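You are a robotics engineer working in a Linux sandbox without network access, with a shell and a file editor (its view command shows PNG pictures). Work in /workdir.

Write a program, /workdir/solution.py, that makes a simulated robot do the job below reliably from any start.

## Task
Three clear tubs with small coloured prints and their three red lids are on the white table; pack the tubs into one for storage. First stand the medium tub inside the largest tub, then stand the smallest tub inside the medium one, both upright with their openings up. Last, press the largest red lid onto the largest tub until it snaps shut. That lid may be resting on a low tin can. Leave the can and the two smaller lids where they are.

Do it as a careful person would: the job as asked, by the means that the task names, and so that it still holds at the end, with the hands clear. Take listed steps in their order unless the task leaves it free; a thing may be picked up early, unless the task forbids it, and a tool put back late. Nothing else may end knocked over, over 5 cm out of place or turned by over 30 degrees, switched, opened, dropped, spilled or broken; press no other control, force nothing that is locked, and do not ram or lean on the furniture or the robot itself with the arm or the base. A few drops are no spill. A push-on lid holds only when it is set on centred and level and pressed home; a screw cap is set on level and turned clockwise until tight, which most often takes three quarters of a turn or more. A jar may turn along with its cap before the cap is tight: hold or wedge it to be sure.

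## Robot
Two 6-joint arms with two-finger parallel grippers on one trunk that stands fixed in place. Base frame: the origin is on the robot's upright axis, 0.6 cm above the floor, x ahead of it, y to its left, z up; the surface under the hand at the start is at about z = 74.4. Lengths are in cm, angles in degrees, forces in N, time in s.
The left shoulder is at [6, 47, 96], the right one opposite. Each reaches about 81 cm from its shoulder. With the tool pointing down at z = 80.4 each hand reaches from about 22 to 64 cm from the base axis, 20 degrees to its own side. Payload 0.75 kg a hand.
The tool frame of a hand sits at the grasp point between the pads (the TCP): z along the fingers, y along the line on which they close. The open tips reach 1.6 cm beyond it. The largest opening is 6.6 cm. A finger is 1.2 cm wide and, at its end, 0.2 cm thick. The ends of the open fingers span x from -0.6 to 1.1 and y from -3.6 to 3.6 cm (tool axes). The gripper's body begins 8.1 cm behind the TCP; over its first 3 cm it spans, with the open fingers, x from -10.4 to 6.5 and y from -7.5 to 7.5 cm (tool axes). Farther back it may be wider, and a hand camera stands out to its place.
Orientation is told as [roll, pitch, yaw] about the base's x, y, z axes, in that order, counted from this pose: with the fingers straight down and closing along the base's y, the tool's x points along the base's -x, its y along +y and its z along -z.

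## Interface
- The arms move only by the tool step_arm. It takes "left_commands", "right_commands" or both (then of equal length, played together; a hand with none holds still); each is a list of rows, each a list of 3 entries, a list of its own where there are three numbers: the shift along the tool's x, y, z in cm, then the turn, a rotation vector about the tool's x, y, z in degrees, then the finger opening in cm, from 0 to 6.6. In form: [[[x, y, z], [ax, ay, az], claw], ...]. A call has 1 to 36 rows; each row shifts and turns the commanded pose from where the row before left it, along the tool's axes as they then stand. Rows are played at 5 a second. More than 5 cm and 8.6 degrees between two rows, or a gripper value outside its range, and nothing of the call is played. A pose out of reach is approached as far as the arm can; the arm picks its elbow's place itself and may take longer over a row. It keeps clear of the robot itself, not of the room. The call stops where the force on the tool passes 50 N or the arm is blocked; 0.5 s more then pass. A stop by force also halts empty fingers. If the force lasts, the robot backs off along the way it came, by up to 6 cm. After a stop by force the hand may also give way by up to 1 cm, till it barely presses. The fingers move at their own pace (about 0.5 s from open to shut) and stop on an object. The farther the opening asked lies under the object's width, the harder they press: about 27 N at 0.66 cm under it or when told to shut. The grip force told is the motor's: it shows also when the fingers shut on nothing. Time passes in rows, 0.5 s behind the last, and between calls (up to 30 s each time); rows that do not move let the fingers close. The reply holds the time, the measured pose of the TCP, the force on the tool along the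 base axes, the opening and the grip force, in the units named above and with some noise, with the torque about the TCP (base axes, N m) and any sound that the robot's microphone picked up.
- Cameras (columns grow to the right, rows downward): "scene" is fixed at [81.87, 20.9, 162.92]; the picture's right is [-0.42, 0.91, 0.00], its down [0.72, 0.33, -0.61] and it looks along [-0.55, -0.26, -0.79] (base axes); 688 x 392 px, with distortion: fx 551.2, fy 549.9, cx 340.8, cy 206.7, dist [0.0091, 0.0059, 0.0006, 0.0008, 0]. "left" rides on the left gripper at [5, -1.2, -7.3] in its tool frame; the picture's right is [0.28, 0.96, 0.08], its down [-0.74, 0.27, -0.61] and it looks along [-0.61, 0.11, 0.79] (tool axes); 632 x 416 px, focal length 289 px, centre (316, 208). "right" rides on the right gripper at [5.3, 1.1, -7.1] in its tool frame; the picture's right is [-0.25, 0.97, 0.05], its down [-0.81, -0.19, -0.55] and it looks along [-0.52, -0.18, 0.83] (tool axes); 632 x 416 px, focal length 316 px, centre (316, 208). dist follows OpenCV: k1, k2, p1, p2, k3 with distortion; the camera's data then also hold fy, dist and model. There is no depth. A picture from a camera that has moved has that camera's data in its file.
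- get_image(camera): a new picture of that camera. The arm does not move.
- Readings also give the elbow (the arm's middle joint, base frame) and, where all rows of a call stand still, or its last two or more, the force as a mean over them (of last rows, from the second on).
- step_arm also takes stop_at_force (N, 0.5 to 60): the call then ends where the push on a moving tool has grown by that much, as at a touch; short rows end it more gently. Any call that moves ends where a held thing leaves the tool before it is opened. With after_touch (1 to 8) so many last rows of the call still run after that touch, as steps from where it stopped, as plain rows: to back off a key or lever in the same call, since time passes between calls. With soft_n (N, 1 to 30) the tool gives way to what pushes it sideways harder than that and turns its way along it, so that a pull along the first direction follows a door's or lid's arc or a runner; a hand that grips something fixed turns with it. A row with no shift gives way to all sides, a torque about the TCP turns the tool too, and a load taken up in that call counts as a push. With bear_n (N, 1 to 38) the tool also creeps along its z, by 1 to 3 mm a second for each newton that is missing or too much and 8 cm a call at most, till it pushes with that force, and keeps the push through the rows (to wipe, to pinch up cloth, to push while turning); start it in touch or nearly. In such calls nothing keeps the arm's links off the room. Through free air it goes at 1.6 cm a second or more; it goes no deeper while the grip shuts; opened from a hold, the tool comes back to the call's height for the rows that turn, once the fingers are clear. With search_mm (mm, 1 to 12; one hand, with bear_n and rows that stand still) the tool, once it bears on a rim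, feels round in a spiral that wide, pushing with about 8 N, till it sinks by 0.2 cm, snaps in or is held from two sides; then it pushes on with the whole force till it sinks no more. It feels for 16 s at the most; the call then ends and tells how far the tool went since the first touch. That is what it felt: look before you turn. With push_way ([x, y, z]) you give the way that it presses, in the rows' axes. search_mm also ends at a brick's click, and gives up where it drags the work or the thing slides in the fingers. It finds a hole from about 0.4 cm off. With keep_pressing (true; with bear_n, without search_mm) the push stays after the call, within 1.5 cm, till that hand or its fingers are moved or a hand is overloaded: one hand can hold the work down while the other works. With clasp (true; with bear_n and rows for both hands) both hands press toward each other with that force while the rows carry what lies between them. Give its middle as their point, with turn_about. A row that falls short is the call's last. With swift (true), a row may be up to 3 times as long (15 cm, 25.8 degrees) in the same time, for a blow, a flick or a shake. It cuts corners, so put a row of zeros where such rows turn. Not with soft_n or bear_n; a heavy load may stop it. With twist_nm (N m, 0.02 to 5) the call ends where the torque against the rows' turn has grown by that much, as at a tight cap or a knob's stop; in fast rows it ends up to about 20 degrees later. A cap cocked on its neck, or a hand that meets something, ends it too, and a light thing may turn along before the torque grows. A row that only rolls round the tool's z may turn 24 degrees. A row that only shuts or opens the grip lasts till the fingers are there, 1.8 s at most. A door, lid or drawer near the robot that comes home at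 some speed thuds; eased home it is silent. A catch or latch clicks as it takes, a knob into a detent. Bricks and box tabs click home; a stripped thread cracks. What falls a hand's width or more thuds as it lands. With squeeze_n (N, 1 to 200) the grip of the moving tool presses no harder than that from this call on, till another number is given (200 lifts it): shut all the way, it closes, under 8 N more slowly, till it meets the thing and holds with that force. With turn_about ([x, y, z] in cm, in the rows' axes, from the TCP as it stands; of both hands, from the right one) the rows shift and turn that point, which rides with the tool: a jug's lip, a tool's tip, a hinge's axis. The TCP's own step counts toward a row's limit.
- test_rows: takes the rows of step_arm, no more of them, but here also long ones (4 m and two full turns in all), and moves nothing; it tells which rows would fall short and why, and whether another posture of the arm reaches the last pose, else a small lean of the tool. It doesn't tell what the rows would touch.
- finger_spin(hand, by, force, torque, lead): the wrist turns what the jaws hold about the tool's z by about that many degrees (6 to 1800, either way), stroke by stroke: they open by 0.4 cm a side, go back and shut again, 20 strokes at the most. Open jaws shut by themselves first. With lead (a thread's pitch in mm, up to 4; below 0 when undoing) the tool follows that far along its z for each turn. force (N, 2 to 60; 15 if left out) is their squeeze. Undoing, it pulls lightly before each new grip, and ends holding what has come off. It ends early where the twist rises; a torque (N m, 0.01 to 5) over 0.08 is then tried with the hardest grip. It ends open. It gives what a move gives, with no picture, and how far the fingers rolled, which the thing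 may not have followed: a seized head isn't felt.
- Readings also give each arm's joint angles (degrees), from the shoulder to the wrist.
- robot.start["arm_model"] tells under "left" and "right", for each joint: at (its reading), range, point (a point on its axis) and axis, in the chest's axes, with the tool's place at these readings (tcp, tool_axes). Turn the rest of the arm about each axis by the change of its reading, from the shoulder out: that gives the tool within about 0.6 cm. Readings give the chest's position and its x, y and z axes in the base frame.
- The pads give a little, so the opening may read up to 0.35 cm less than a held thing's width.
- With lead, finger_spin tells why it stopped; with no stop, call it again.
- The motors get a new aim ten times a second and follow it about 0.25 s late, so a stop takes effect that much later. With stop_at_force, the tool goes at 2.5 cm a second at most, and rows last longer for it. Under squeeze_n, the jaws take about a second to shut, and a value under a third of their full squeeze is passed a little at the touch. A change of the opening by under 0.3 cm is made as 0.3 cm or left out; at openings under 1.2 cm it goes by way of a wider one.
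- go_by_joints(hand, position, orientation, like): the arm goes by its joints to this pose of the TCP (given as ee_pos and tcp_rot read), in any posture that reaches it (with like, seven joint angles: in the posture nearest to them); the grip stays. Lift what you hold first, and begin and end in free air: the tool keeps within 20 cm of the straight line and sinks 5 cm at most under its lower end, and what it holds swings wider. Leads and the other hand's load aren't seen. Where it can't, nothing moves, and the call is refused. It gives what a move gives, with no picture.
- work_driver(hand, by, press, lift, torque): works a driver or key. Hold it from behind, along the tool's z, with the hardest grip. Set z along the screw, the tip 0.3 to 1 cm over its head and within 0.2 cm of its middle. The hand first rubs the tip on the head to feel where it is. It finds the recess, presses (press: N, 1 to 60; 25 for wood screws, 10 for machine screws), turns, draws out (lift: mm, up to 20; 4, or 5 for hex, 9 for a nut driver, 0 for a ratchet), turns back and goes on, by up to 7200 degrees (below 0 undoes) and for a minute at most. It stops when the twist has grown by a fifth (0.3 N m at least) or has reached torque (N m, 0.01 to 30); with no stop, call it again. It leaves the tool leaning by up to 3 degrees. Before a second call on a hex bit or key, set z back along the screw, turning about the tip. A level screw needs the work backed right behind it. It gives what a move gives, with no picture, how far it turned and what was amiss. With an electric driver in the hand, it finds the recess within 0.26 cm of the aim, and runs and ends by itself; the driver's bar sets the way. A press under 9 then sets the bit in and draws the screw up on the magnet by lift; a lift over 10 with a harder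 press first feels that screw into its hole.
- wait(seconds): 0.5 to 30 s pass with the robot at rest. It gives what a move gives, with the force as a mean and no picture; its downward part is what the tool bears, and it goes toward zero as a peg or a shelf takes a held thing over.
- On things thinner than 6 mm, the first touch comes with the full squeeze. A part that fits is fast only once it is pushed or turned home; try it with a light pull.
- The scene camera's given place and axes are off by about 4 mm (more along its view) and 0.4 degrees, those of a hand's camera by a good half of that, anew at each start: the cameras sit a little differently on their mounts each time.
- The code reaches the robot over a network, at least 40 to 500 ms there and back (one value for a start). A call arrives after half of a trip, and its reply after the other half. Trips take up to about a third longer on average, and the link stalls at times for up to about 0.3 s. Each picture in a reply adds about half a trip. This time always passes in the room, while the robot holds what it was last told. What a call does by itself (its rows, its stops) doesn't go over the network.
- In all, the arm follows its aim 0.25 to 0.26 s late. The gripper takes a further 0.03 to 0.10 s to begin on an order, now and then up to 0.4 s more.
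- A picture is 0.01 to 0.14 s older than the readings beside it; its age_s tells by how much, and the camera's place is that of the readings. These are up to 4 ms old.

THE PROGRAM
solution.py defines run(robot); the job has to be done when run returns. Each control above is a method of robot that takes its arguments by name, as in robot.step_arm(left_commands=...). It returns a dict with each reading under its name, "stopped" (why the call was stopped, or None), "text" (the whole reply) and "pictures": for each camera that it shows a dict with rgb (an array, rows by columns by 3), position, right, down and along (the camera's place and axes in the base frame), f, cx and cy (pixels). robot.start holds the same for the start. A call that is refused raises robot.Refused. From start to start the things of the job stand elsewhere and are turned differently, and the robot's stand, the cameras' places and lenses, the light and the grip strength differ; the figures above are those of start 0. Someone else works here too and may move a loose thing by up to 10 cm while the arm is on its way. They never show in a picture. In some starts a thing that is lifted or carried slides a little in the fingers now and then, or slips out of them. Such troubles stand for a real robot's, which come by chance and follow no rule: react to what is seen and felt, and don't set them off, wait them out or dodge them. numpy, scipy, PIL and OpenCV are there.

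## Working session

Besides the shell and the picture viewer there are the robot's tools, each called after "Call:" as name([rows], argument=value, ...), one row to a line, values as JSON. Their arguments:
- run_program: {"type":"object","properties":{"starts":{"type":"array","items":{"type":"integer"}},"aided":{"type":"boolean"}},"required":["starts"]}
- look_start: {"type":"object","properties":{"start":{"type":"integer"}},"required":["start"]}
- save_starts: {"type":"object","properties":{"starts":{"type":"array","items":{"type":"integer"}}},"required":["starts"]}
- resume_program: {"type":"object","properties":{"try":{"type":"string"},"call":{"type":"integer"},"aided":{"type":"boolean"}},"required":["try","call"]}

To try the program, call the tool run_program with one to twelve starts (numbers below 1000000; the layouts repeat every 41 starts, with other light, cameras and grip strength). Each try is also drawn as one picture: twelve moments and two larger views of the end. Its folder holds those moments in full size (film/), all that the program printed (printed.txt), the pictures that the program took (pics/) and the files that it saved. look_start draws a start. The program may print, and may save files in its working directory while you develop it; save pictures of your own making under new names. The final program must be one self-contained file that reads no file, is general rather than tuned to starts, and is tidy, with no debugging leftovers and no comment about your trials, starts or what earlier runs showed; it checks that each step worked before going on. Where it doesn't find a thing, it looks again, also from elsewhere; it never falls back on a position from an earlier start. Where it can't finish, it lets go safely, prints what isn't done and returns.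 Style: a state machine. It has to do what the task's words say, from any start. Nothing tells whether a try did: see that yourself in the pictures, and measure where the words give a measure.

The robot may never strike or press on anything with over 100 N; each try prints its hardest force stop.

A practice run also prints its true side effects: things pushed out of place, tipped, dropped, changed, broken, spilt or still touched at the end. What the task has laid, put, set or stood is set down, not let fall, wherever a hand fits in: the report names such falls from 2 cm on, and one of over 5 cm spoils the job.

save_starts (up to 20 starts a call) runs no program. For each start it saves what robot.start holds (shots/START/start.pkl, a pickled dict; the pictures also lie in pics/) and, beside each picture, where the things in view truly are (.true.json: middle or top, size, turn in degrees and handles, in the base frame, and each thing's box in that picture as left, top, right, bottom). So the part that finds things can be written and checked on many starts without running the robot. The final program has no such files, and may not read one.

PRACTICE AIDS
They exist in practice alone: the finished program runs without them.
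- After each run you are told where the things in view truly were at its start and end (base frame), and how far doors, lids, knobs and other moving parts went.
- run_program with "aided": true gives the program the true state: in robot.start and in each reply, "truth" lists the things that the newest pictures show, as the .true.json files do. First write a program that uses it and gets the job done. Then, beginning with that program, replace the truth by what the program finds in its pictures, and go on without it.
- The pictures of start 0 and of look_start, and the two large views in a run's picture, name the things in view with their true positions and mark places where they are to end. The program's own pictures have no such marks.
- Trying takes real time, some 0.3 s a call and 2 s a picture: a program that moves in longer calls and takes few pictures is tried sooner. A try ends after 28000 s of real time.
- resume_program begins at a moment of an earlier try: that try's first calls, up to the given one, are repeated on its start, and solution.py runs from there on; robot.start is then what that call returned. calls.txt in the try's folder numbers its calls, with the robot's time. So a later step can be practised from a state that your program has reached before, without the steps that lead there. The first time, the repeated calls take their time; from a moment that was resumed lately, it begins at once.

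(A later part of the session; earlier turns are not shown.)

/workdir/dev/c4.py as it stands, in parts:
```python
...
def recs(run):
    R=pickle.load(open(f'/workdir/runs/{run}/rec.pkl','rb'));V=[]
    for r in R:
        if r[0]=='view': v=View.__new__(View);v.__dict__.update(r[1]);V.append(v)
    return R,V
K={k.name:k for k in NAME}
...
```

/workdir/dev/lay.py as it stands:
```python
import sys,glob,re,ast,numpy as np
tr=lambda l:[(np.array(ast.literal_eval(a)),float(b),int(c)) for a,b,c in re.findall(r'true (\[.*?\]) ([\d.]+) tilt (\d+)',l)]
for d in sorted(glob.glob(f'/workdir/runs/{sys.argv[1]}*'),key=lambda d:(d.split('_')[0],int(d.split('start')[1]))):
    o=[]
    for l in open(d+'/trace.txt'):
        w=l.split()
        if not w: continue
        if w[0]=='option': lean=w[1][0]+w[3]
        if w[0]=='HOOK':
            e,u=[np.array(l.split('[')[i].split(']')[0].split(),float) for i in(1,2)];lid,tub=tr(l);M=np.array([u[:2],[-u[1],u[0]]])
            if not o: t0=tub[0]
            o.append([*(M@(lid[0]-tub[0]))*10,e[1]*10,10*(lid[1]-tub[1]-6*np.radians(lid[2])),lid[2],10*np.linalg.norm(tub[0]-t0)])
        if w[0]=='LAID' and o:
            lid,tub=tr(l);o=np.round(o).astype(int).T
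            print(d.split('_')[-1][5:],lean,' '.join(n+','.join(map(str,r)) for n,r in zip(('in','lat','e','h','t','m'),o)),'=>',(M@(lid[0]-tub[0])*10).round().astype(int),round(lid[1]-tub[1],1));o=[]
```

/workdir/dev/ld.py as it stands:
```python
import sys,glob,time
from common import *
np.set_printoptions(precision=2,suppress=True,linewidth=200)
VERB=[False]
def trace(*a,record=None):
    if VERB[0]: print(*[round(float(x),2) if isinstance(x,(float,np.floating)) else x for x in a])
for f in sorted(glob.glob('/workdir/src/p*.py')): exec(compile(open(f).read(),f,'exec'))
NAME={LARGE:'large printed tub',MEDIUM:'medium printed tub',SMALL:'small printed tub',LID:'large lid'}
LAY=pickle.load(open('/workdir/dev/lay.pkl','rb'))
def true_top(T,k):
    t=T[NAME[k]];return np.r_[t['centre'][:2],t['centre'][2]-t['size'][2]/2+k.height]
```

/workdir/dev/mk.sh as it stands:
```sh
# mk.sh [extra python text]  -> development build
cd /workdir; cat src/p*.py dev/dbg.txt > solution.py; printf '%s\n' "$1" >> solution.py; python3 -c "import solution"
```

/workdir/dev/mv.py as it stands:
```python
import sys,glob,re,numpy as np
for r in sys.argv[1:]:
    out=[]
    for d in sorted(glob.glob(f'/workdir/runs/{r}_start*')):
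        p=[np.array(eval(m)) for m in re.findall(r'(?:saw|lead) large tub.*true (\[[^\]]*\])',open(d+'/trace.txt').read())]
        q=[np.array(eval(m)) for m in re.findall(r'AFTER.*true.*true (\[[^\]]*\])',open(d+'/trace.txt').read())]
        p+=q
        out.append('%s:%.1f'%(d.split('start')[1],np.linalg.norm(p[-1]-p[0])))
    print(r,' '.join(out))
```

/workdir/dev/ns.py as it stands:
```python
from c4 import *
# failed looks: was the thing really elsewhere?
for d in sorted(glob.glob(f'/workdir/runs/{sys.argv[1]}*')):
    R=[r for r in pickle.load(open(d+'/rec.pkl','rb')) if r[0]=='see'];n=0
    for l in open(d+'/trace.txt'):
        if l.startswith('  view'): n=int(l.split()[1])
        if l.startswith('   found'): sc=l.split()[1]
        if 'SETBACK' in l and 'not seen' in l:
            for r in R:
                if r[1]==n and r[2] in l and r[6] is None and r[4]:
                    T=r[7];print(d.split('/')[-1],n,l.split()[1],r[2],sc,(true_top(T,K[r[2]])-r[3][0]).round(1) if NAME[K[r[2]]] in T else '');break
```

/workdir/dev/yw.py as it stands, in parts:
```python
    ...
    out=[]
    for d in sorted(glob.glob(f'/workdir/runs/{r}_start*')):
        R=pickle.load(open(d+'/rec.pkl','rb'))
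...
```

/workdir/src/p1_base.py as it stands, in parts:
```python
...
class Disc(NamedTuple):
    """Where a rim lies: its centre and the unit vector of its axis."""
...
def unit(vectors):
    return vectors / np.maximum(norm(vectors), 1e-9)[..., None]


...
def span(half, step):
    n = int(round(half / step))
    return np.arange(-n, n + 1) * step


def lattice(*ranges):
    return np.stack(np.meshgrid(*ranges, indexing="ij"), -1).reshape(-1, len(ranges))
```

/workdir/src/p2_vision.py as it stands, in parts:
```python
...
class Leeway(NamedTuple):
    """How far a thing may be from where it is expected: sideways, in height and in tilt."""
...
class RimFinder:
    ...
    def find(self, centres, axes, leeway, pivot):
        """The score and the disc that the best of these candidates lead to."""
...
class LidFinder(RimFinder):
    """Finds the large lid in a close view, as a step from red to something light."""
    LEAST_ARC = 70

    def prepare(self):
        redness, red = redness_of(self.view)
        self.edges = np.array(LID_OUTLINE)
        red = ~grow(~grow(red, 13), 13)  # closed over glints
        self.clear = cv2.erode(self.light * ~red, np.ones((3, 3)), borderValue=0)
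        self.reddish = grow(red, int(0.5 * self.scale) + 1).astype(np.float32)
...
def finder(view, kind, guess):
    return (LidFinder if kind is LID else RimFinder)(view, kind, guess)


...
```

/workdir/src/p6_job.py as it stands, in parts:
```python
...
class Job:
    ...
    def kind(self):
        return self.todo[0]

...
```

View /workdir/dev/t.png

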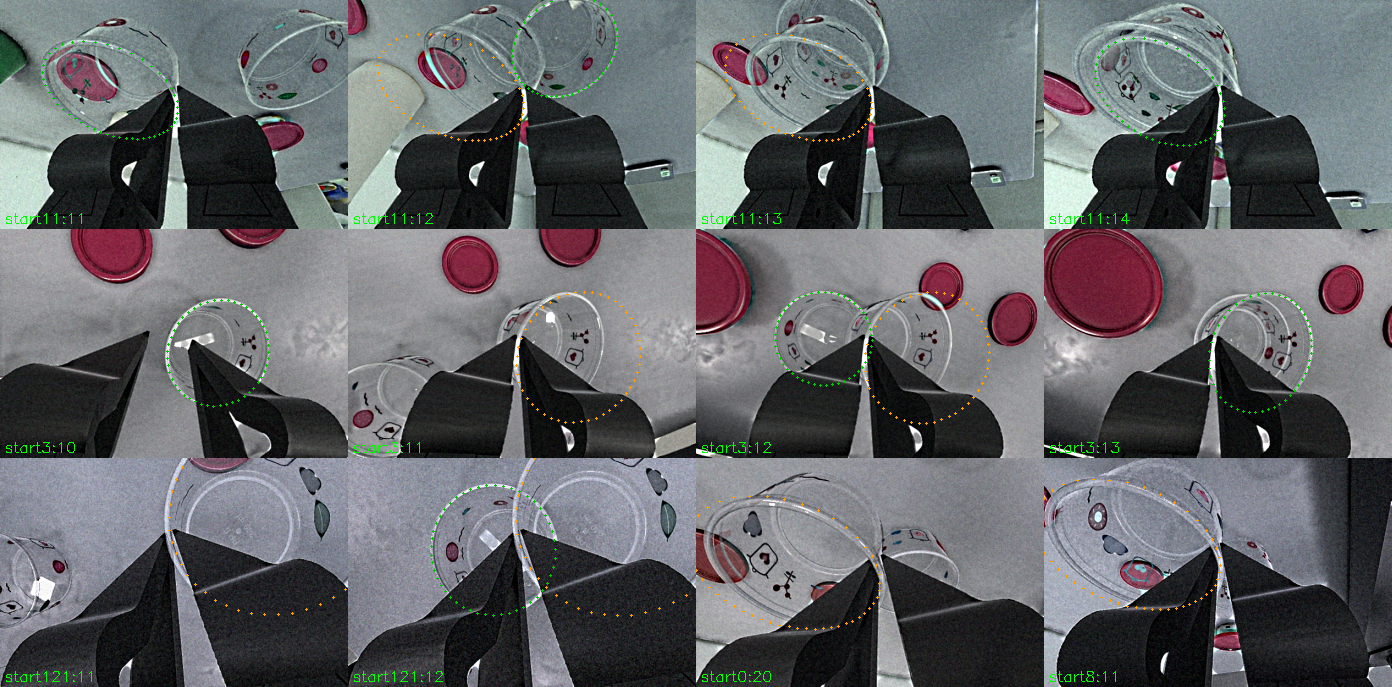

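```bash
cd /workdir/dev; cat > hl4.py <<'EOF'
from c4 import *
def sh(view, kind, guess, pinch):
    leeway = Leeway(0.0, 0.5 * kind.bite, 8.0)
    tilts = span(1.5 * leeway.tilt, 1.5)
    turns = Rot.from_rotvec(lattice(tilts, tilts, span(12, 1.0)), degrees=True)
    centres, axes = pinch + turns.apply(guess.centre - pinch), turns.apply(guess.axis)
    return finder(view, kind, guess).find(centres, axes, leeway, pinch)
n=0;D=[]
for run in sorted(sum([glob.glob(f'/workdir/runs/{r}_start*') for r in sys.argv[1:]],[])):
    R,V=recs(run.split('/')[-1])
    for r in R:
        if r[0]=='see' and r[5] is not None and r[2]!='large lid':
            g=Disc(*r[3]);p=r[5];k=K[r[2]];inw=unit(g.centre-p);lat=np.cross(g.axis,inw);t=r[7][NAME[k]]
            if t['centre'][2]<82: continue
            n+=1
            T=Rot.from_rotvec(20*lat,degrees=True);p2=p-0.35*g.axis
            g2=Disc(p2+T.apply(g.centre-p),T.apply(g.axis))
            a,b=sh(V[r[1]],k,g,p),sh(V[r[1]],k,g2,p2)
            f=lambda m:'None' if m[1] is None else 's%.2f droop %3.0f lat %3.0f dz %.2f'%(m[0],np.degrees(np.arcsin(m[1].axis@inw)),np.degrees(m[1].axis@lat),(m[1].centre-p)@m[1].axis)
            if a[0]>.7: D.append((a[1].centre-p)@a[1].axis)
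            if t['tilt']>10 or b[0]>max(a[0],.45): print(run[14:].replace('_start',':'),r[1],r[2][:3],'true',t['tilt'],'|',f(a),'|',f(b))
print(n,np.percentile(D,[2,10,50,90,98]))
EOF
(python3 hl4.py 028 029 > a.txt &  python3 hl4.py 032 037 > b.txt; wait; cat a.txt b.txt)
```

```text
028:17 20 med true 0 | s0.86 droop   4 lat  -0 dz 0.03 | s0.91 droop  17 lat  -7 dz -0.33
028:18 25 sma true 5 | s0.40 droop   1 lat   1 dz 0.05 | s0.53 droop  19 lat   5 dz -0.20
028:21 12 med true 2 | s0.53 droop   4 lat   4 dz 0.00 | s0.65 droop  24 lat  -3 dz -0.32
028:21 13 med true 5 | s0.55 droop   4 lat   5 dz -0.04 | s0.56 droop  15 lat   1 dz -0.28
028:21 33 sma true 0 | s0.44 droop   4 lat  -3 dz -0.04 | s0.79 droop  24 lat   5 dz -0.37
028:21 35 sma true 10 | s0.60 droop  -0 lat   4 dz -0.09 | s0.69 droop  23 lat   4 dz -0.34
028:24 33 sma true 4 | s0.62 droop   1 lat   2 dz 0.10 | s0.68 droop  16 lat  -1 dz -0.44
028:26 26 sma true 13 | s0.84 droop   6 lat   4 dz -0.04 | s0.60 droop   7 lat   2 dz -0.01
028:27 25 sma true 4 | s0.27 droop  -1 lat   1 dz 0.02 | s0.53 droop  23 lat  -4 dz -0.39
029:30 25 sma true 5 | s0.46 droop  -0 lat   0 dz -0.01 | s0.57 droop  18 lat   2 dz -0.31
029:34 25 sma true 6 | s0.33 droop   0 lat   0 dz 0.01 | s0.57 droop  26 lat  -4 dz -0.38
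029:36 11 med true 18 | s0.45 droop   6 lat  -2 dz 0.03 | s0.62 droop  19 lat  -2 dz -0.26
029:36 12 med true 17 | s0.27 droop   1 lat   4 dz 0.02 | s0.66 droop  17 lat   2 dz -0.34
029:36 13 med true 12 | s0.67 droop  12 lat   3 dz -0.19 | s0.82 droop  12 lat   3 dz -0.35
029:37 25 sma true 6 | s0.52 droop  -1 lat  -1 dz -0.02 | s0.66 droop  21 lat  -2 dz -0.37
029:40 20 med true 4 | s0.36 droop   8 lat  -0 dz -0.12 | s0.57 droop  19 lat   3 dz -0.31
029:40 21 med true 2 | s0.44 droop   7 lat   1 dz -0.32 | s0.55 droop  19 lat   2 dz -0.27
146 [-0.21 -0.13 -0.01  0.14  0.3 ]
032:0 20 med true 7 | s0.35 droop   8 lat  -1 dz -0.19 | s0.53 droop  18 lat   2 dz -0.13
032:0 22 med true 7 | s0.49 droop   8 lat  -1 dz -0.07 | s0.63 droop  21 lat   7 dz -0.30
032:11 12 med true 24 | s0.43 droop  -5 lat  -0 dz 0.03 | s0.59 droop  25 lat  -2 dz -0.40
032:11 13 med true 1 | s0.43 droop   5 lat  -7 dz -0.07 | s0.51 droop  15 lat   3 dz -0.30
032:12 38 sma true 1 | s0.76 droop   1 lat   1 dz -0.02 | s0.84 droop  24 lat  -7 dz -0.38
032:3 11 med true 19 | s0.24 droop  -5 lat   6 dz 0.04 | s0.92 droop  20 lat   0 dz -0.36
032:3 12 med true 19 | s0.32 droop  -1 lat   0 dz 0.01 | s0.91 droop  20 lat   1 dz -0.34
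032:3 13 med true 10 | s0.74 droop  11 lat  -0 dz -0.24 | s0.82 droop  11 lat  -0 dz -0.35
037:121 11 med true 2 | s0.32 droop   0 lat   0 dz -0.00 | s0.81 droop  22 lat  -1 dz -0.30
037:121 12 med true 3 | s0.32 droop  -0 lat  -0 dz 0.01 | s0.76 droop  22 lat  -2 dz -0.35
037:121 13 med true 3 | s0.32 droop   0 lat   0 dz -0.00 | s0.72 droop  22 lat  -6 dz -0.48
037:123 11 med true 4 | s0.53 droop   7 lat   1 dz 0.22 | s0.67 droop  17 lat   4 dz -0.25
037:123 13 med true 3 | s0.56 droop   1 lat   3 dz 0.08 | s0.64 droop  17 lat   1 dz -0.13
037:128 19 med true 4 | s0.57 droop   4 lat   1 dz 0.03 | s0.67 droop  20 lat   4 dz -0.09
037:129 33 sma true 6 | s0.37 droop   1 lat   2 dz -0.09 | s0.49 droop  20 lat   2 dz -0.34
146 [-0.15 -0.09  0.01  0.15  0.25]
```

```bash
cd /workdir; sh dev/mk.sh 'PATIENCE=18'
```

```text
(no output)
```

Call:
run_program(starts=[128,131,132,133,134,135,136,137,138,139,140,141], aided=true)

```text
start 128: the program ran to its end; ended at 233 s after 158 calls; force stops 0; side effects: none; picture: runs/038_start128/film.png
truly, at the start (base frame, cm): medium printed tub middle [16.0, -65.7, 78.6], turned 93.0 degrees; tub large top [50.7, -51.4, 76.1], turned 43.0 degrees; small printed tub middle [27.6, -34.4, 78.0], turned 103.0 degrees; tub medium top [16.0, -65.7, 76.1], turned 93.0 degrees; large printed tub middle [50.7, -51.4, 79.2], turned 43.0 degrees; porridge oats box middle [-9.7, -77.3, 86.5], turned -124.0 degrees; washing-up liquid pump middle [34.6, -61.9, 93.7], slid to -0.0 (shut 0.0, open 1.3); medium lid middle [34.2, -79.8, 76.2], turned -120.0 degrees; large lid middle [52.6, -22.6, 79.7], turned -121.0 degrees; washing-up liquid middle [35.6, -61.3, 83.1], turned -58.0 degrees; kitchen scale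 tare button middle [61.5, 14.9, 77.7], slid to -0.0 (shut 0.0, open 0.2)
truly, at the end (base frame, cm): medium printed tub middle [50.1, -51.6, 78.9], turned -113.0 degrees; large printed tub middle [50.2, -51.3, 79.2], turned 42.0 degrees; washing-up liquid pump middle [34.6, -61.9, 93.7], slid to -0.0 (shut 0.0, open 1.3); washing-up liquid middle [35.6, -61.3, 83.1], turned -58.0 degrees; large lid middle [50.2, -51.3, 82.3], turned 164.0 degrees; small lid middle [49.0, -68.6, 76.2], turned -114.0 degrees
truly, parts that move: washing-up liquid pump slides from 0 (shut) to 13 (open) mm: -0 at the start, -0 to -0 on the way, -0 at the end; kitchen scale tare button slides from 0 (shut) to 2 (open) mm: -0 at the start, -0 to -0 on the way, -0 at the end
approach: the medium tub is not seen where it was
approach: the large lid lies otherwise than planned for
Done: the tubs are nested and the lid is snapped on.

start 131: the program ran to its end; ended at 256 s after 144 calls; force stops 0; side effects: none; picture: runs/038_start131/film.png
truly, at the start (base frame, cm): medium printed tub middle [34.6, -11.1, 78.6], turned -108.0 degrees; tub large top [34.6, 4.6, 76.1], turned -83.0 degrees; small printed tub middle [22.7, -11.8, 78.0], turned 95.0 degrees; tub medium top [34.6, -11.1, 76.1], turned -108.0 degrees; large printed tub middle [34.6, 4.6, 79.2], turned -83.0 degrees; small lid middle [52.0, -0.9, 76.2], turned -142.0 degrees; medium lid middle [54.7, -20.6, 76.2], turned -130.0 degrees; large lid middle [47.9, 29.6, 79.7], turned -130.0 degrees; washing-up liquid pump middle [56.5, -41.6, 93.7], slid to -0.0 (shut 0.0, open 1.3); washing-up liquid middle [57.3, -40.8, 83.1], turned -43.0 degrees
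truly, at the end (base frame, cm): medium printed tub middle [34.0, 4.8, 78.9], turned -73.0 degrees; small printed tub middle [33.5, 5.2, 78.6], turned 56.0 degrees; large printed tub middle [34.1, 4.8, 79.2], turned -82.0 degrees; porridge oats box middle [47.1, -57.0, 85.8], turned -71.0 degrees; washing-up liquid pump middle [56.5, -41.6, 93.7], slid to -0.0 (shut 0.0, open 1.3); washing-up liquid middle [57.3, -40.8, 83.1], turned -43.0 degrees; can of tuna middle [47.9, 29.6, 77.7], turned -130.0 degrees
truly, parts that move: washing-up liquid pump slides from 0 (shut) to 13 (open) mm: -0 at the start, -0 to -0 on the way, -0 at the end; kitchen scale tare button slides from 0 (shut) to 2 (open) mm: -0 at the start, -0 to -0 on the way, -0 at the end
approach: the small tub is not seen where it was
Done: the tubs are nested and the lid is snapped on.

start 132: the program ran to its end; ended at 389 s after 250 calls; force stops 0; side effects: none; picture: runs/038_start132/film.png
truly, at the start (base frame, cm): medium printed tub middle [73.7, 46.6, 78.7], turned -44.0 degrees; tub large top [60.1, 58.2, 76.2], turned -56.0 degrees; small printed tub middle [65.7, 38.5, 78.1], turned 128.0 degrees; tub medium top [73.7, 46.6, 76.2], turned -44.0 degrees; large printed tub middle [60.1, 58.2, 79.3], turned -56.0 degrees
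truly, at the end (base frame, cm): medium printed tub middle [59.1, 58.8, 79.0], turned -73.0 degrees; large printed tub middle [59.5, 58.5, 79.3], turned -55.0 degrees; funnel middle [41.5, 73.9, 82.2], turned 83.0 degrees; large lid middle [59.5, 58.5, 82.5], turned -101.0 degrees
truly, parts that move: kitchen scale tare button slides from 0 (shut) to 2 (open) mm: -0 at the start, -0 to -0 on the way, -0 at the end
grasp: the left arm stopped in row 6 (left hand): the held thing left the tool; the commanded pose is now the measured one
carry: the left arm stopped in row 12 (left hand): the held thing left the tool; the commanded pose is now the measured one
approach: the large lid lies otherwise than planned for
grasp: the fingers do not get down over the large lid
grasp: the left arm stopped in row 8 (left hand): the held thing left the tool; the commanded pose is now the measured one
approach: the large lid lies otherwise than planned for
Done: the tubs are nested and the lid is snapped on.

start 133: the program ran to its end; ended at 223 s after 149 calls; force stops 0; side effects: none; picture: runs/038_start133/film.png
truly, at the start (base frame, cm): medium printed tub middle [47.4, -16.1, 77.4], turned 112.0 degrees; tub large top [44.8, -2.1, 74.9], turned -22.0 degrees; small printed tub middle [24.3, 10.6, 76.8], turned -106.0 degrees; tub medium top [47.4, -16.1, 74.9], turned 112.0 degrees; large printed tub middle [44.8, -2.1, 78.0], turned -22.0 degrees; large lid middle [40.1, 18.7, 78.6], turned -88.0 degrees; medium lid middle [61.6, -15.4, 75.1], turned -73.0 degrees; porridge oats box middle [62.1, -35.4, 85.0], turned 36.0 degrees; small lid middle [63.2, 2.6, 75.1], turned -37.0 degrees; kitchen roll middle [73.7, -5.4, 86.1], turned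 -32.0 degrees
truly, at the end (base frame, cm): medium printed tub middle [44.7, -2.0, 77.7], turned 122.0 degrees; small printed tub middle [44.4, -1.5, 77.4], turned 161.0 degrees; large printed tub middle [44.4, -1.8, 78.0], turned -24.0 degrees; porridge oats box middle [62.1, -35.4, 85.0], turned 36.0 degrees; can of tuna middle [40.2, 18.6, 76.5], turned -88.0 degrees
approach: the small tub is not seen where it was
Done: the tubs are nested and the lid is snapped on.

start 134: the program ran to its end; ended at 194 s after 131 calls; force stops 0; side effects: none; picture: runs/038_start134/film.png
truly, at the start (base frame, cm): medium printed tub middle [49.1, -20.8, 77.1], turned 135.0 degrees; tub large top [43.4, -2.3, 74.6], turned -101.0 degrees; small printed tub middle [29.2, -18.4, 76.5], turned 155.0 degrees; tub medium top [49.1, -20.8, 74.6], turned 135.0 degrees; large printed tub middle [43.4, -2.3, 77.7], turned -101.0 degrees; washing-up liquid pump middle [60.7, -42.1, 92.2], slid to -0.0 (shut 0.0, open 1.3); large lid middle [57.1, 11.6, 78.3], turned -128.0 degrees; can of tuna middle [57.1, 11.6, 76.2], turned -128.0 degrees; washing-up liquid middle [61.5, -41.2, 81.7], turned -40.0 degrees; medium lid middle [61.6, -27.9, 74.8], turned -98.0 degrees; kitchen roll middle [72.2, -17.1, 85.8], turned -74.0 degrees; small lid middle [60.8, -11.7, 74.8], turned -39.0 degrees; porridge oats box middle [53.4, -62.7, 85.9], turned -101.0 degrees
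truly, at the end (base frame, cm): medium printed tub middle [43.8, -2.5, 77.4], turned 168.0 degrees; large printed tub middle [43.9, -2.4, 77.7], turned -99.0 degrees; washing-up liquid pump middle [60.7, -42.1, 92.2], slid to -0.0 (shut 0.0, open 1.3); kitchen scale tare button middle [41.3, 56.5, 76.3], slid to -0.0 (shut 0.0, open 0.2); porridge oats box middle [53.4, -62.7, 85.9], turned -101.0 degrees; kitchen scale middle [50.5, 61.0, 75.2], turned -97.0 degrees; washing-up liquid middle [61.5, -41.2, 81.7], turned -40.0 degrees
truly, parts that move: washing-up liquid pump slides from 0 (shut) to 13 (open) mm: -0 at the start, -0 to -0 on the way, -0 at the end; kitchen scale tare button slides from 0 (shut) to 2 (open) mm: -0 at the start, -0 to -0 on the way, -0 at the end
Done: the tubs are nested and the lid is snapped on.

start 135: the program ran to its end; ended at 1191 s after 484 calls; force stops 0; side effects: none; picture: runs/038_start135/film.png
truly, at the start (base frame, cm): medium printed tub middle [54.7, -23.2, 77.9], turned -121.0 degrees; tub large top [61.1, 13.5, 75.4], turned 61.0 degrees; small printed tub middle [39.8, 5.0, 77.3], turned 44.0 degrees; tub medium top [54.7, -23.2, 75.4], turned -121.0 degrees; large printed tub middle [61.1, 13.5, 78.5], turned 61.0 degrees; large lid middle [39.1, 25.1, 79.1], turned -98.0 degrees; can of tuna middle [39.1, 25.1, 77.0], turned -98.0 degrees; porridge oats box middle [64.2, -55.0, 85.4], turned -76.0 degrees
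truly, at the end (base frame, cm): medium printed tub middle [61.0, 13.6, 78.2], turned -74.0 degrees; small printed tub middle [61.3, 13.2, 77.9], turned -7.0 degrees; large printed tub middle [61.0, 13.8, 78.5], turned 60.0 degrees; kitchen scale middle [28.6, 63.8, 76.0], turned -110.0 degrees; can of tuna middle [39.4, 24.9, 77.0], turned -97.0 degrees; porridge oats box middle [64.2, -55.0, 85.4], turned -76.0 degrees
truly, parts that move: kitchen scale tare button slides from 0 (shut) to 2 (open) mm: -0 at the start, -0 to -0 on the way, -0 at the end; microwave door turns from 0 (shut) to 100 (open) degrees: 0 at the start, 0 to 0 on the way, 0 at the end
approach: the large lid lies otherwise than planned for
carry: the left arm stopped in row 13 (left hand): the held thing left the tool; the commanded pose is now the measured one
plan: no hand can bring the large lid to the large tub
plan: no hand can bring the large lid to the large tub
plan: no hand can bring the large lid to the large tub
plan: no hand can bring the large lid to the large tub
plan: no hand can bring the large lid to the large tub
search: the large lid is nowhere to be seen
plan: no hand can bring the large lid to the large tub
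plan: no hand can bring the large lid to the large tub
plan: no hand can bring the large lid to the large tub
search: the large lid is nowhere to be seen
plan: no hand can bring the large lid to the large tub
plan: no hand can bring the large lid to the large tub
plan: no hand can bring the large lid to the large tub
search: the large lid is nowhere to be seen
plan: no hand can bring the large lid to the large tub
plan: no hand can bring the large lid to the large tub
Not done: the large lid is not snapped on

start 136: the program ran to its end; ended at 247 s after 148 calls; force stops 0; side effects: none; picture: runs/038_start136/film.png
truly, at the start (base frame, cm): medium printed tub middle [51.4, -27.2, 77.6], turned -34.0 degrees; tub large top [43.8, -8.7, 75.1], turned -109.0 degrees; small printed tub middle [30.1, -23.9, 77.0], turned -104.0 degrees; tub medium top [51.4, -27.2, 75.1], turned -34.0 degrees; large printed tub middle [43.8, -8.7, 78.2], turned -109.0 degrees; large lid middle [38.5, 28.2, 78.8], turned -91.0 degrees; can of tuna middle [38.5, 28.2, 76.7], turned -91.0 degrees; porridge oats box middle [52.1, -51.6, 85.0], turned -18.0 degrees; washing-up liquid pump middle [65.3, -48.6, 92.7], slid to -0.0 (shut 0.0, open 1.3); small lid middle [64.2, -13.5, 75.3], turned -108.0 degrees; medium lid middle [67.6, -31.6, 75.3], turned -143.0 degrees; washing-up liquid middle [66.1, -47.7, 82.2], turned -42.0 degrees; funnel middle [78.0, -16.1, 81.1], turned -69.0 degrees
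truly, at the end (base frame, cm): medium printed tub middle [44.0, -9.1, 77.9], turned -22.0 degrees; tub large top [43.6, -8.9, 75.1], turned -110.0 degrees; small printed tub middle [43.7, -8.9, 77.6], turned -141.0 degrees; tub medium top [44.0, -9.1, 75.4], turned -22.0 degrees; large printed tub middle [43.6, -8.9, 78.2], turned -110.0 degrees; porridge oats box middle [52.1, -51.6, 85.0], turned -18.0 degrees; can of tuna middle [38.6, 28.2, 76.7], turned -91.0 degrees; washing-up liquid pump middle [65.3, -48.6, 92.7], slid to -0.0 (shut 0.0, open 1.3)
truly, parts that move: washing-up liquid pump slides from 0 (shut) to 13 (open) mm: -0 at the start, -0 to -0 on the way, -0 at the end; kitchen scale tare button slides from 0 (shut) to 2 (open) mm: -0 at the start, -0 to -0 on the way, -0 at the end
approach: the medium tub is not seen where it was
Done: the tubs are nested and the lid is snapped on.

start 137: the program ran to its end; ended at 213 s after 149 calls; force stops 0; side effects: none; picture: runs/038_start137/film.png
truly, at the start (base frame, cm): medium printed tub middle [62.6, -29.1, 77.5], turned -152.0 degrees; tub large top [54.4, -6.6, 75.0], turned -62.0 degrees; small printed tub middle [39.3, -1.0, 76.9], turned -31.0 degrees; tub medium top [62.6, -29.1, 75.0], turned -152.0 degrees; large printed tub middle [54.4, -6.6, 78.1], turned -62.0 degrees; washing-up liquid pump middle [65.4, -46.9, 92.6], slid to -0.0 (shut 0.0, open 1.3); large lid middle [52.4, 14.9, 78.7], turned -50.0 degrees; can of tuna middle [52.4, 14.9, 76.6], turned -50.0 degrees; washing-up liquid middle [66.1, -45.9, 82.1], turned -36.0 degrees
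truly, at the end (base frame, cm): medium printed tub middle [54.2, -6.7, 77.8], turned -135.0 degrees; small printed tub middle [54.5, -7.1, 77.5], turned -37.0 degrees; large printed tub middle [54.4, -6.7, 78.1], turned -63.0 degrees; porridge oats box middle [49.9, -67.4, 84.7], turned -93.0 degrees; washing-up liquid pump middle [65.4, -46.9, 92.6], slid to -0.0 (shut 0.0, open 1.3); kitchen scale middle [46.4, 60.3, 75.6], turned -91.0 degrees; washing-up liquid middle [66.1, -45.9, 82.1], turned -36.0 degrees
truly, parts that move: washing-up liquid pump slides from 0 (shut) to 13 (open) mm: -0 at the start, -0 to -0 on the way, -0 at the end; kitchen scale tare button slides from 0 (shut) to 2 (open) mm: -0 at the start, -0 to -0 on the way, -0 at the end
Done: the tubs are nested and the lid is snapped on.

start 138: the program ran to its end; ended at 190 s after 125 calls; force stops 0; side effects: none; picture: runs/038_start138/film.png
truly, at the start (base frame, cm): medium printed tub middle [45.0, -8.8, 77.6], turned -51.0 degrees; tub large top [48.4, 9.1, 75.1], turned 77.0 degrees; small printed tub middle [22.9, 9.2, 77.0], turned -104.0 degrees; tub medium top [45.0, -8.8, 75.1], turned -51.0 degrees; large printed tub middle [48.4, 9.1, 78.2], turned 77.0 degrees; large lid middle [38.2, 31.9, 78.8], turned -119.0 degrees; can of tuna middle [38.2, 31.9, 76.7], turned -119.0 degrees; kitchen roll middle [65.8, 30.8, 86.3], turned -89.0 degrees; kitchen scale middle [25.8, 63.2, 75.7], turned -140.0 degrees; small lid middle [60.5, 8.2, 75.3], turned -118.0 degrees
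truly, at the end (base frame, cm): medium printed tub middle [48.5, 9.3, 77.9], turned -1.0 degrees; tub large top [48.2, 9.1, 75.1], turned 77.0 degrees; small printed tub middle [48.7, 8.9, 77.6], turned -27.0 degrees; large printed tub middle [48.2, 9.1, 78.2], turned 77.0 degrees; can of tuna middle [38.1, 31.9, 76.7], turned -119.0 degrees; kitchen scale middle [25.8, 63.2, 75.7], turned -140.0 degrees; kitchen roll middle [65.8, 30.8, 86.3], turned -89.0 degrees
Done: the tubs are nested and the lid is snapped on.

start 139: the program ran to its end; ended at 344 s after 203 calls; force stops 0; side effects: none; picture: runs/038_start139/film.png
truly, at the start (base frame, cm): medium printed tub middle [66.3, -26.3, 78.5], turned -31.0 degrees; tub large top [62.1, -9.7, 76.0], turned 31.0 degrees; small printed tub middle [43.8, -5.6, 77.9], turned -74.0 degrees; tub medium top [66.3, -26.3, 76.0], turned -31.0 degrees; large printed tub middle [62.1, -9.7, 79.1], turned 31.0 degrees; large lid middle [56.1, 12.0, 79.7], turned -103.0 degrees; can of tuna middle [56.1, 12.0, 77.6], turned -103.0 degrees
truly, at the end (base frame, cm): medium printed tub middle [62.1, -9.3, 78.8], turned -40.0 degrees; small printed tub middle [61.9, -8.6, 78.5], turned -112.0 degrees; tub medium top [62.1, -9.3, 76.3], turned -40.0 degrees; large printed tub middle [62.1, -9.9, 79.1], turned 31.0 degrees
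truly, parts that move: kitchen scale tare button slides from 0 (shut) to 2 (open) mm: -0 at the start, -0 to -0 on the way, -0 at the end
approach: the medium tub is not seen where it was
approach: the small tub is not seen where it was
approach: the small tub is not seen where it was
Done: the tubs are nested and the lid is snapped on.

start 140: the program ran to its end; ended at 213 s after 146 calls; force stops 0; side effects: none; picture: runs/038_start140/film.png
truly, at the start (base frame, cm): medium printed tub middle [52.4, -25.3, 77.5], turned -154.0 degrees; tub large top [64.7, 11.7, 75.0], turned 157.0 degrees; small printed tub middle [54.1, 1.0, 76.9], turned 52.0 degrees; tub medium top [52.4, -25.3, 75.0], turned -154.0 degrees; large printed tub middle [64.7, 11.7, 78.1], turned 157.0 degrees; large lid middle [54.2, 25.9, 78.6], turned -91.0 degrees; can of tuna middle [54.2, 25.9, 76.6], turned -91.0 degrees; washing-up liquid pump middle [66.1, 35.6, 92.6], slid to -0.0 (shut 0.0, open 1.3); washing-up liquid middle [67.3, 36.0, 82.0], turned -73.0 degrees
truly, at the end (base frame, cm): medium printed tub middle [64.9, 12.2, 77.8], turned -63.0 degrees; large printed tub middle [64.5, 12.1, 78.1], turned 157.0 degrees; porridge oats box middle [47.4, -61.4, 85.1], turned -17.0 degrees; kitchen scale middle [45.7, 61.9, 75.6], turned -132.0 degrees; washing-up liquid pump middle [66.1, 35.6, 92.6], slid to -0.0 (shut 0.0, open 1.3); can of tuna middle [54.1, 25.9, 76.6], turned -91.0 degrees
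truly, parts that move: washing-up liquid pump slides from 0 (shut) to 13 (open) mm: -0 at the start, -0 to -0 on the way, -0 at the end; kitchen scale tare button slides from 0 (shut) to 2 (open) mm: -0 at the start, -0 to -0 on the way, -0 at the end
Done: the tubs are nested and the lid is snapped on.

start 141: the program ran to its end; ended at 184 s after 129 calls; force stops 0; side effects: none; picture: runs/038_start141/film.png
truly, at the start (base frame, cm): medium printed tub middle [48.4, -21.4, 78.3], turned -52.0 degrees; tub large top [47.5, 5.8, 75.8], turned -76.0 degrees; small printed tub middle [26.3, 0.3, 77.7], turned 38.0 degrees; tub medium top [48.4, -21.4, 75.8], turned -52.0 degrees; large printed tub middle [47.5, 5.8, 78.9], turned -76.0 degrees; large lid middle [40.0, 31.6, 79.5], turned -141.0 degrees; small lid middle [61.6, -4.1, 76.0], turned -119.0 degrees; funnel middle [71.4, 9.2, 81.8], turned -38.0 degrees; medium lid middle [65.8, -23.2, 76.0], turned -65.0 degrees
truly, at the end (base frame, cm): large printed tub middle [46.2, 5.6, 78.9], turned -65.0 degrees; kitchen scale tare button middle [22.2, 63.2, 77.4], slid to -0.0 (shut 0.0, open 0.2); can of tuna middle [40.1, 31.6, 77.4], turned -141.0 degrees; porridge oats box middle [58.8, -48.3, 85.8], turned 77.0 degrees; kitchen scale middle [28.8, 71.1, 76.4], turned -72.0 degrees
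truly, parts that move: kitchen scale tare button slides from 0 (shut) to 2 (open) mm: -0 at the start, -0 to -0 on the way, -0 at the end; washing-up liquid pump slides from 0 (shut) to 13 (open) mm: -0 at the start, -0 to -0 on the way, -0 at the end
Done: the tubs are nested and the lid is snapped on.
```

```bash
cd /workdir; python3 dev/sm.py 038 | sed 's/arm stopped in row//g; s/(right hand): held thing left tool/SLIP/g; s/(left hand): held thing left tool/SLIP/g; s/lies otherwise than planned for/other/g' | cut -c1-520; python3 dev/lay.py 038 | cut -c1-200; python3 dev/mv.py 038
```

```text
038_start128 |r-10(0.4) !!10:approach medium tub is not seen where it was!! |r0(0.2) |r-10(0.3) |r-10(0.4) !!44:approach large lid other!! |r-10(0.5) LAID@61(-0.1,-0.2,0.9,t2) F22:snap1 => Done: th
038_start131 |r10(0.3) |r-18(0.7) !!24:approach small tub is not seen where it was!! |r10(0.4) |l-10(0.2) LAID@56(-0.1,0.1,0.7,t0) F10:snap1 => Done: th
038_start132 |l31(6.2) |l-25(3.6) |l18(2.4) !!38:grasp left  6 SLIP!! |l18(2.1) !!47:carry left  12 SLIP!! search |l-18(2.7) !!56:approach large lid other!! |l-25(2.2) !!63:grasp fingers do not get down over large lid!! |l-25(2.8) !!70:grasp left  8 SLIP!! |l-25(2.1) !!76:approach large lid other!! |l-25(2.9) LAID@93(0.0,0.0,0.8,t0) F10:snap1 => Done: th
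038_start133 |r10(0.3) |r10(1.1) !!24:approach small tub is not seen where it was!! |r10(0.7) |l-25(1.1) LAID@56(0.0,0.0,0.8,t0) F18:snap1 => Done: th
038_start134 |r-18(1.4) |r-18(2.9) |l-31(2.6) LAID@48(0.0,0.0,0.8,t0) F22:snap1 => Done: th
038_start135 |r0(4.5) put_down |l-31(1.5) |l-31(1.4) |l-31(1.4) !!43:approach large lid other!! |l-31(1.4) !!51:carry left  13 SLIP!! search !!54:plan no hand can bring large lid to large tub!! search !!56:plan no hand can bring large lid to large tub!! search !!61:plan no hand can bring large lid to large tub!! search !!66:plan no hand can bring large lid to large tub!! search !!72:plan no hand can bring large lid to large tub!! search !!97:search large lid is nowhere to be seen!! search !!108:plan no hand can bri
038_start136 |r0(0.0) !!10:approach medium tub is not seen where it was!! |r0(0.1) |r0(0.1) |l-37(2.0) LAID@56(0.0,0.0,0.8,t0) F22:snap1 => Done: th
038_start137 |r18(0.9) |r18(1.0) |l-10(4.6) put_down |r-25(1.2) LAID@55(0.1,0.0,0.8,t0) F22:snap1 => Done: th
038_start138 |l-31(1.5) |l-18(0.8) |l0(0.2) LAID@48(0.0,0.0,0.8,t0) F10:snap1 => Done: th
038_start139 |r-37(2.4) !!10:approach medium tub is not seen where it was!! |r-37(2.3) |r-37(2.1) !!32:approach small tub is not seen where it was!! |r31(2.9) !!40:approach small tub is not seen where it was!! |r-37(3.1) |l-18(8.0) put_down |r-37(4.1) LAID@79(0.0,-0.1,0.8,t0) F6:snap1 => Done: th
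038_start140 |r0(6.7) put_down |l-43(3.7) |l-37(4.3) |l-43(3.2) LAID@55(0.0,0.0,0.7,t0) F14:snap1 => Done: th
038_start141 |r-37(2.2) |l10(0.5) |l-31(1.6) LAID@48(-0.1,-0.2,0.9,t2) F26:snap1 => Done: th
128 r-10 in5,6,3,2 lat-1,-1,-1,-1 e0,0,0,-1 h13,6,7,7 t8,8,7,2 m0,0,4,5 => [ 2 -1] 0.9
131 l-10 in7,6,0,0 lat1,1,1,1 e0,0,-1,0 h11,6,8,9 t8,8,8,3 m0,0,0,0 => [0 1] 0.7
132 l-25 in4,3,0,0 lat0,-2,-1,1 e0,0,0,0 h13,8,9,10 t7,6,6,2 m0,0,3,4 => [0 0] 0.8
133 l-25 in8,8,2,1 lat-2,0,-1,1 e-2,-1,-2,-1 h12,7,8,8 t9,9,7,1 m0,0,2,2 => [0 0] 0.8
134 l-31 in6,5,2,1 lat0,0,-2,0 e0,0,-1,-1 h12,7,7,8 t9,8,6,3 m0,0,3,4 => [0 0] 0.8
136 l-37 in8,8,1,0 lat0,0,1,0 e0,-1,0,-2 h14,7,9,8 t9,7,6,1 m0,0,0,2 => [0 0] 0.8
137 r-25 in8,7,1,-1 lat-1,0,1,-1 e-1,0,1,0 h17,7,8,9 t8,7,7,3 m0,0,0,1 => [-1 -1] 0.8
138 l0 in8,6,0,0 lat-1,0,0,0 e0,0,0,-1 h17,7,10,10 t7,7,6,2 m0,0,0,1 => [0 0] 0.8
139 r-37 in6,7,1,-1 lat-2,1,1,1 e-3,0,0,-1 h19,7,8,11 t8,7,6,1 m0,0,0,0 => [-1  1] 0.8
140 l-43 in4,5,0,1 lat-1,-2,-1,1 e-1,-2,-1,0 h14,7,7,13 t8,8,7,1 m0,0,3,4 => [0 0] 0.7
141 l-31 in7,7,2,2 lat-1,-1,-1,-1 e0,1,0,0 h14,7,7,8 t8,7,6,2 m0,0,2,4 => [ 2 -1] 0.9
038 128:0.5 131:0.5 132:0.7 133:0.5 134:0.5 135:0.3 136:0.3 137:0.1 138:0.2 139:0.2 140:0.4 141:1.3
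```

```bash
cd /workdir; grep -E 'STATE (search|carry)|SETBACK|held|lead large lid|option' runs/038_start135/trace.txt | cut -c1-150 | tail -52 | head -24; cd dev; python3 ns.py 038 | cut -c1-200; python3 c4.py 0.6 3 038_start135:51-56; grep -B12 'do not get down' ../runs/038_start132/trace.txt | grep -E 'saw|touch|move' | cut -c1-200
```

```text
  option left 1.39 -31 [0.06 5.68 1.17] [-49.36  34.57   0.6   -0.    31.   -70.64] [60.7  13.17 83.23]
SETBACK approach the large lid lies otherwise than planned for
  option left 1.44 -31 [0.06 5.68 1.17] [-52.98  37.31   1.96   0.    31.   -67.02] [60.67 12.78 83.19]
  held (([ 0.26, -0.04,  0.09]), ([ 1.03, -1.64,  0.66])) | true [40.3, 24.2] 85.8 tilt 2
STATE carry 183.9
  TEXT stopped in row 13 (left hand): the held thing left the tool; the commanded pose is now the measured one
SETBACK carry the left arm stopped in row 13 (left hand): the held thing left the tool; the commanded pose is now the measured one
STATE search 199.3
  lead large lid [ 73.94 -16.82  78.5 ] 0.9 | true [57.3, 4.5] 79.6 tilt 36
SETBACK plan no hand can bring the large lid to the large tub
STATE search 221.1
  lead large lid [ 74.24 -17.52  78.5 ] 0.81 | true [57.3, 4.5] 79.6 tilt 36
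SETBACK plan no hand can bring the large lid to the large tub
STATE search 232.2
  lead large lid [71.45 -0.57 78.5 ] 0.87 | true [57.3, 4.5] 79.6 tilt 36
SETBACK plan no hand can bring the large lid to the large tub
STATE search 267.9
  lead large lid [ 77.66 -20.14  78.5 ] 0.7 | true [57.3, 4.5] 79.6 tilt 36
SETBACK plan no hand can bring the large lid to the large tub
STATE search 309.5
  lead large lid [ 58.38 115.4   78.5 ] 0.86 | true [57.3, 4.5] 79.6 tilt 36
SETBACK plan no hand can bring the large lid to the large tub
STATE search 347.8
SETBACK search the large lid is nowhere to be seen
038_start128 10 approach medium tub 0 [-5.9 -6.3  0.1]
038_start131 24 approach small tub 0.19 [ 5.4  2.7 -0.5]
038_start133 24 approach small tub 0.17 [ 0.4 -7.3  0.4]
038_start136 10 approach medium tub 0.14 [ 1.2  5.4 -0.4]
038_start139 10 approach medium tub 0.13 [-6.5  3.4 -0.2]
038_start139 32 approach small tub 0.43 [-0.1  0.2 -0.2]
038_start139 40 approach small tub 0.43 [ 0.1 -0.4  0.3]
  saw large lid [64.84 72.34 76.85] [ 0.44 -0.02] | true [65.0, 72.4] 76.9 tilt 0
  move left [60.66 75.54 81.31] err [ 0.46 -0.07  0.89] lag [ 0.44  0.27  0.31  0.06 -0.03  0.01] way [ 1.  1.  1.  1. -1. -1.] F [ 7.7  0.8 10.3] w 4.97 j4 66
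  saw large lid [64.93 72.3  76.78] [ 0.87 -0.54] | true [65.0, 72.4] 76.9 tilt 0
  move left [62.31 75.85 81.2 ] err [1.   1.14 3.51] lag [-0.52  2.21  0.32 -0.62  0.06 -0.95] way [-1.  1. -1.  1. -0. -1.] F [-18.7  -6.4  21.3] w 5.0 j4 64
  touch [1.03 1.2  3.4 ]
```

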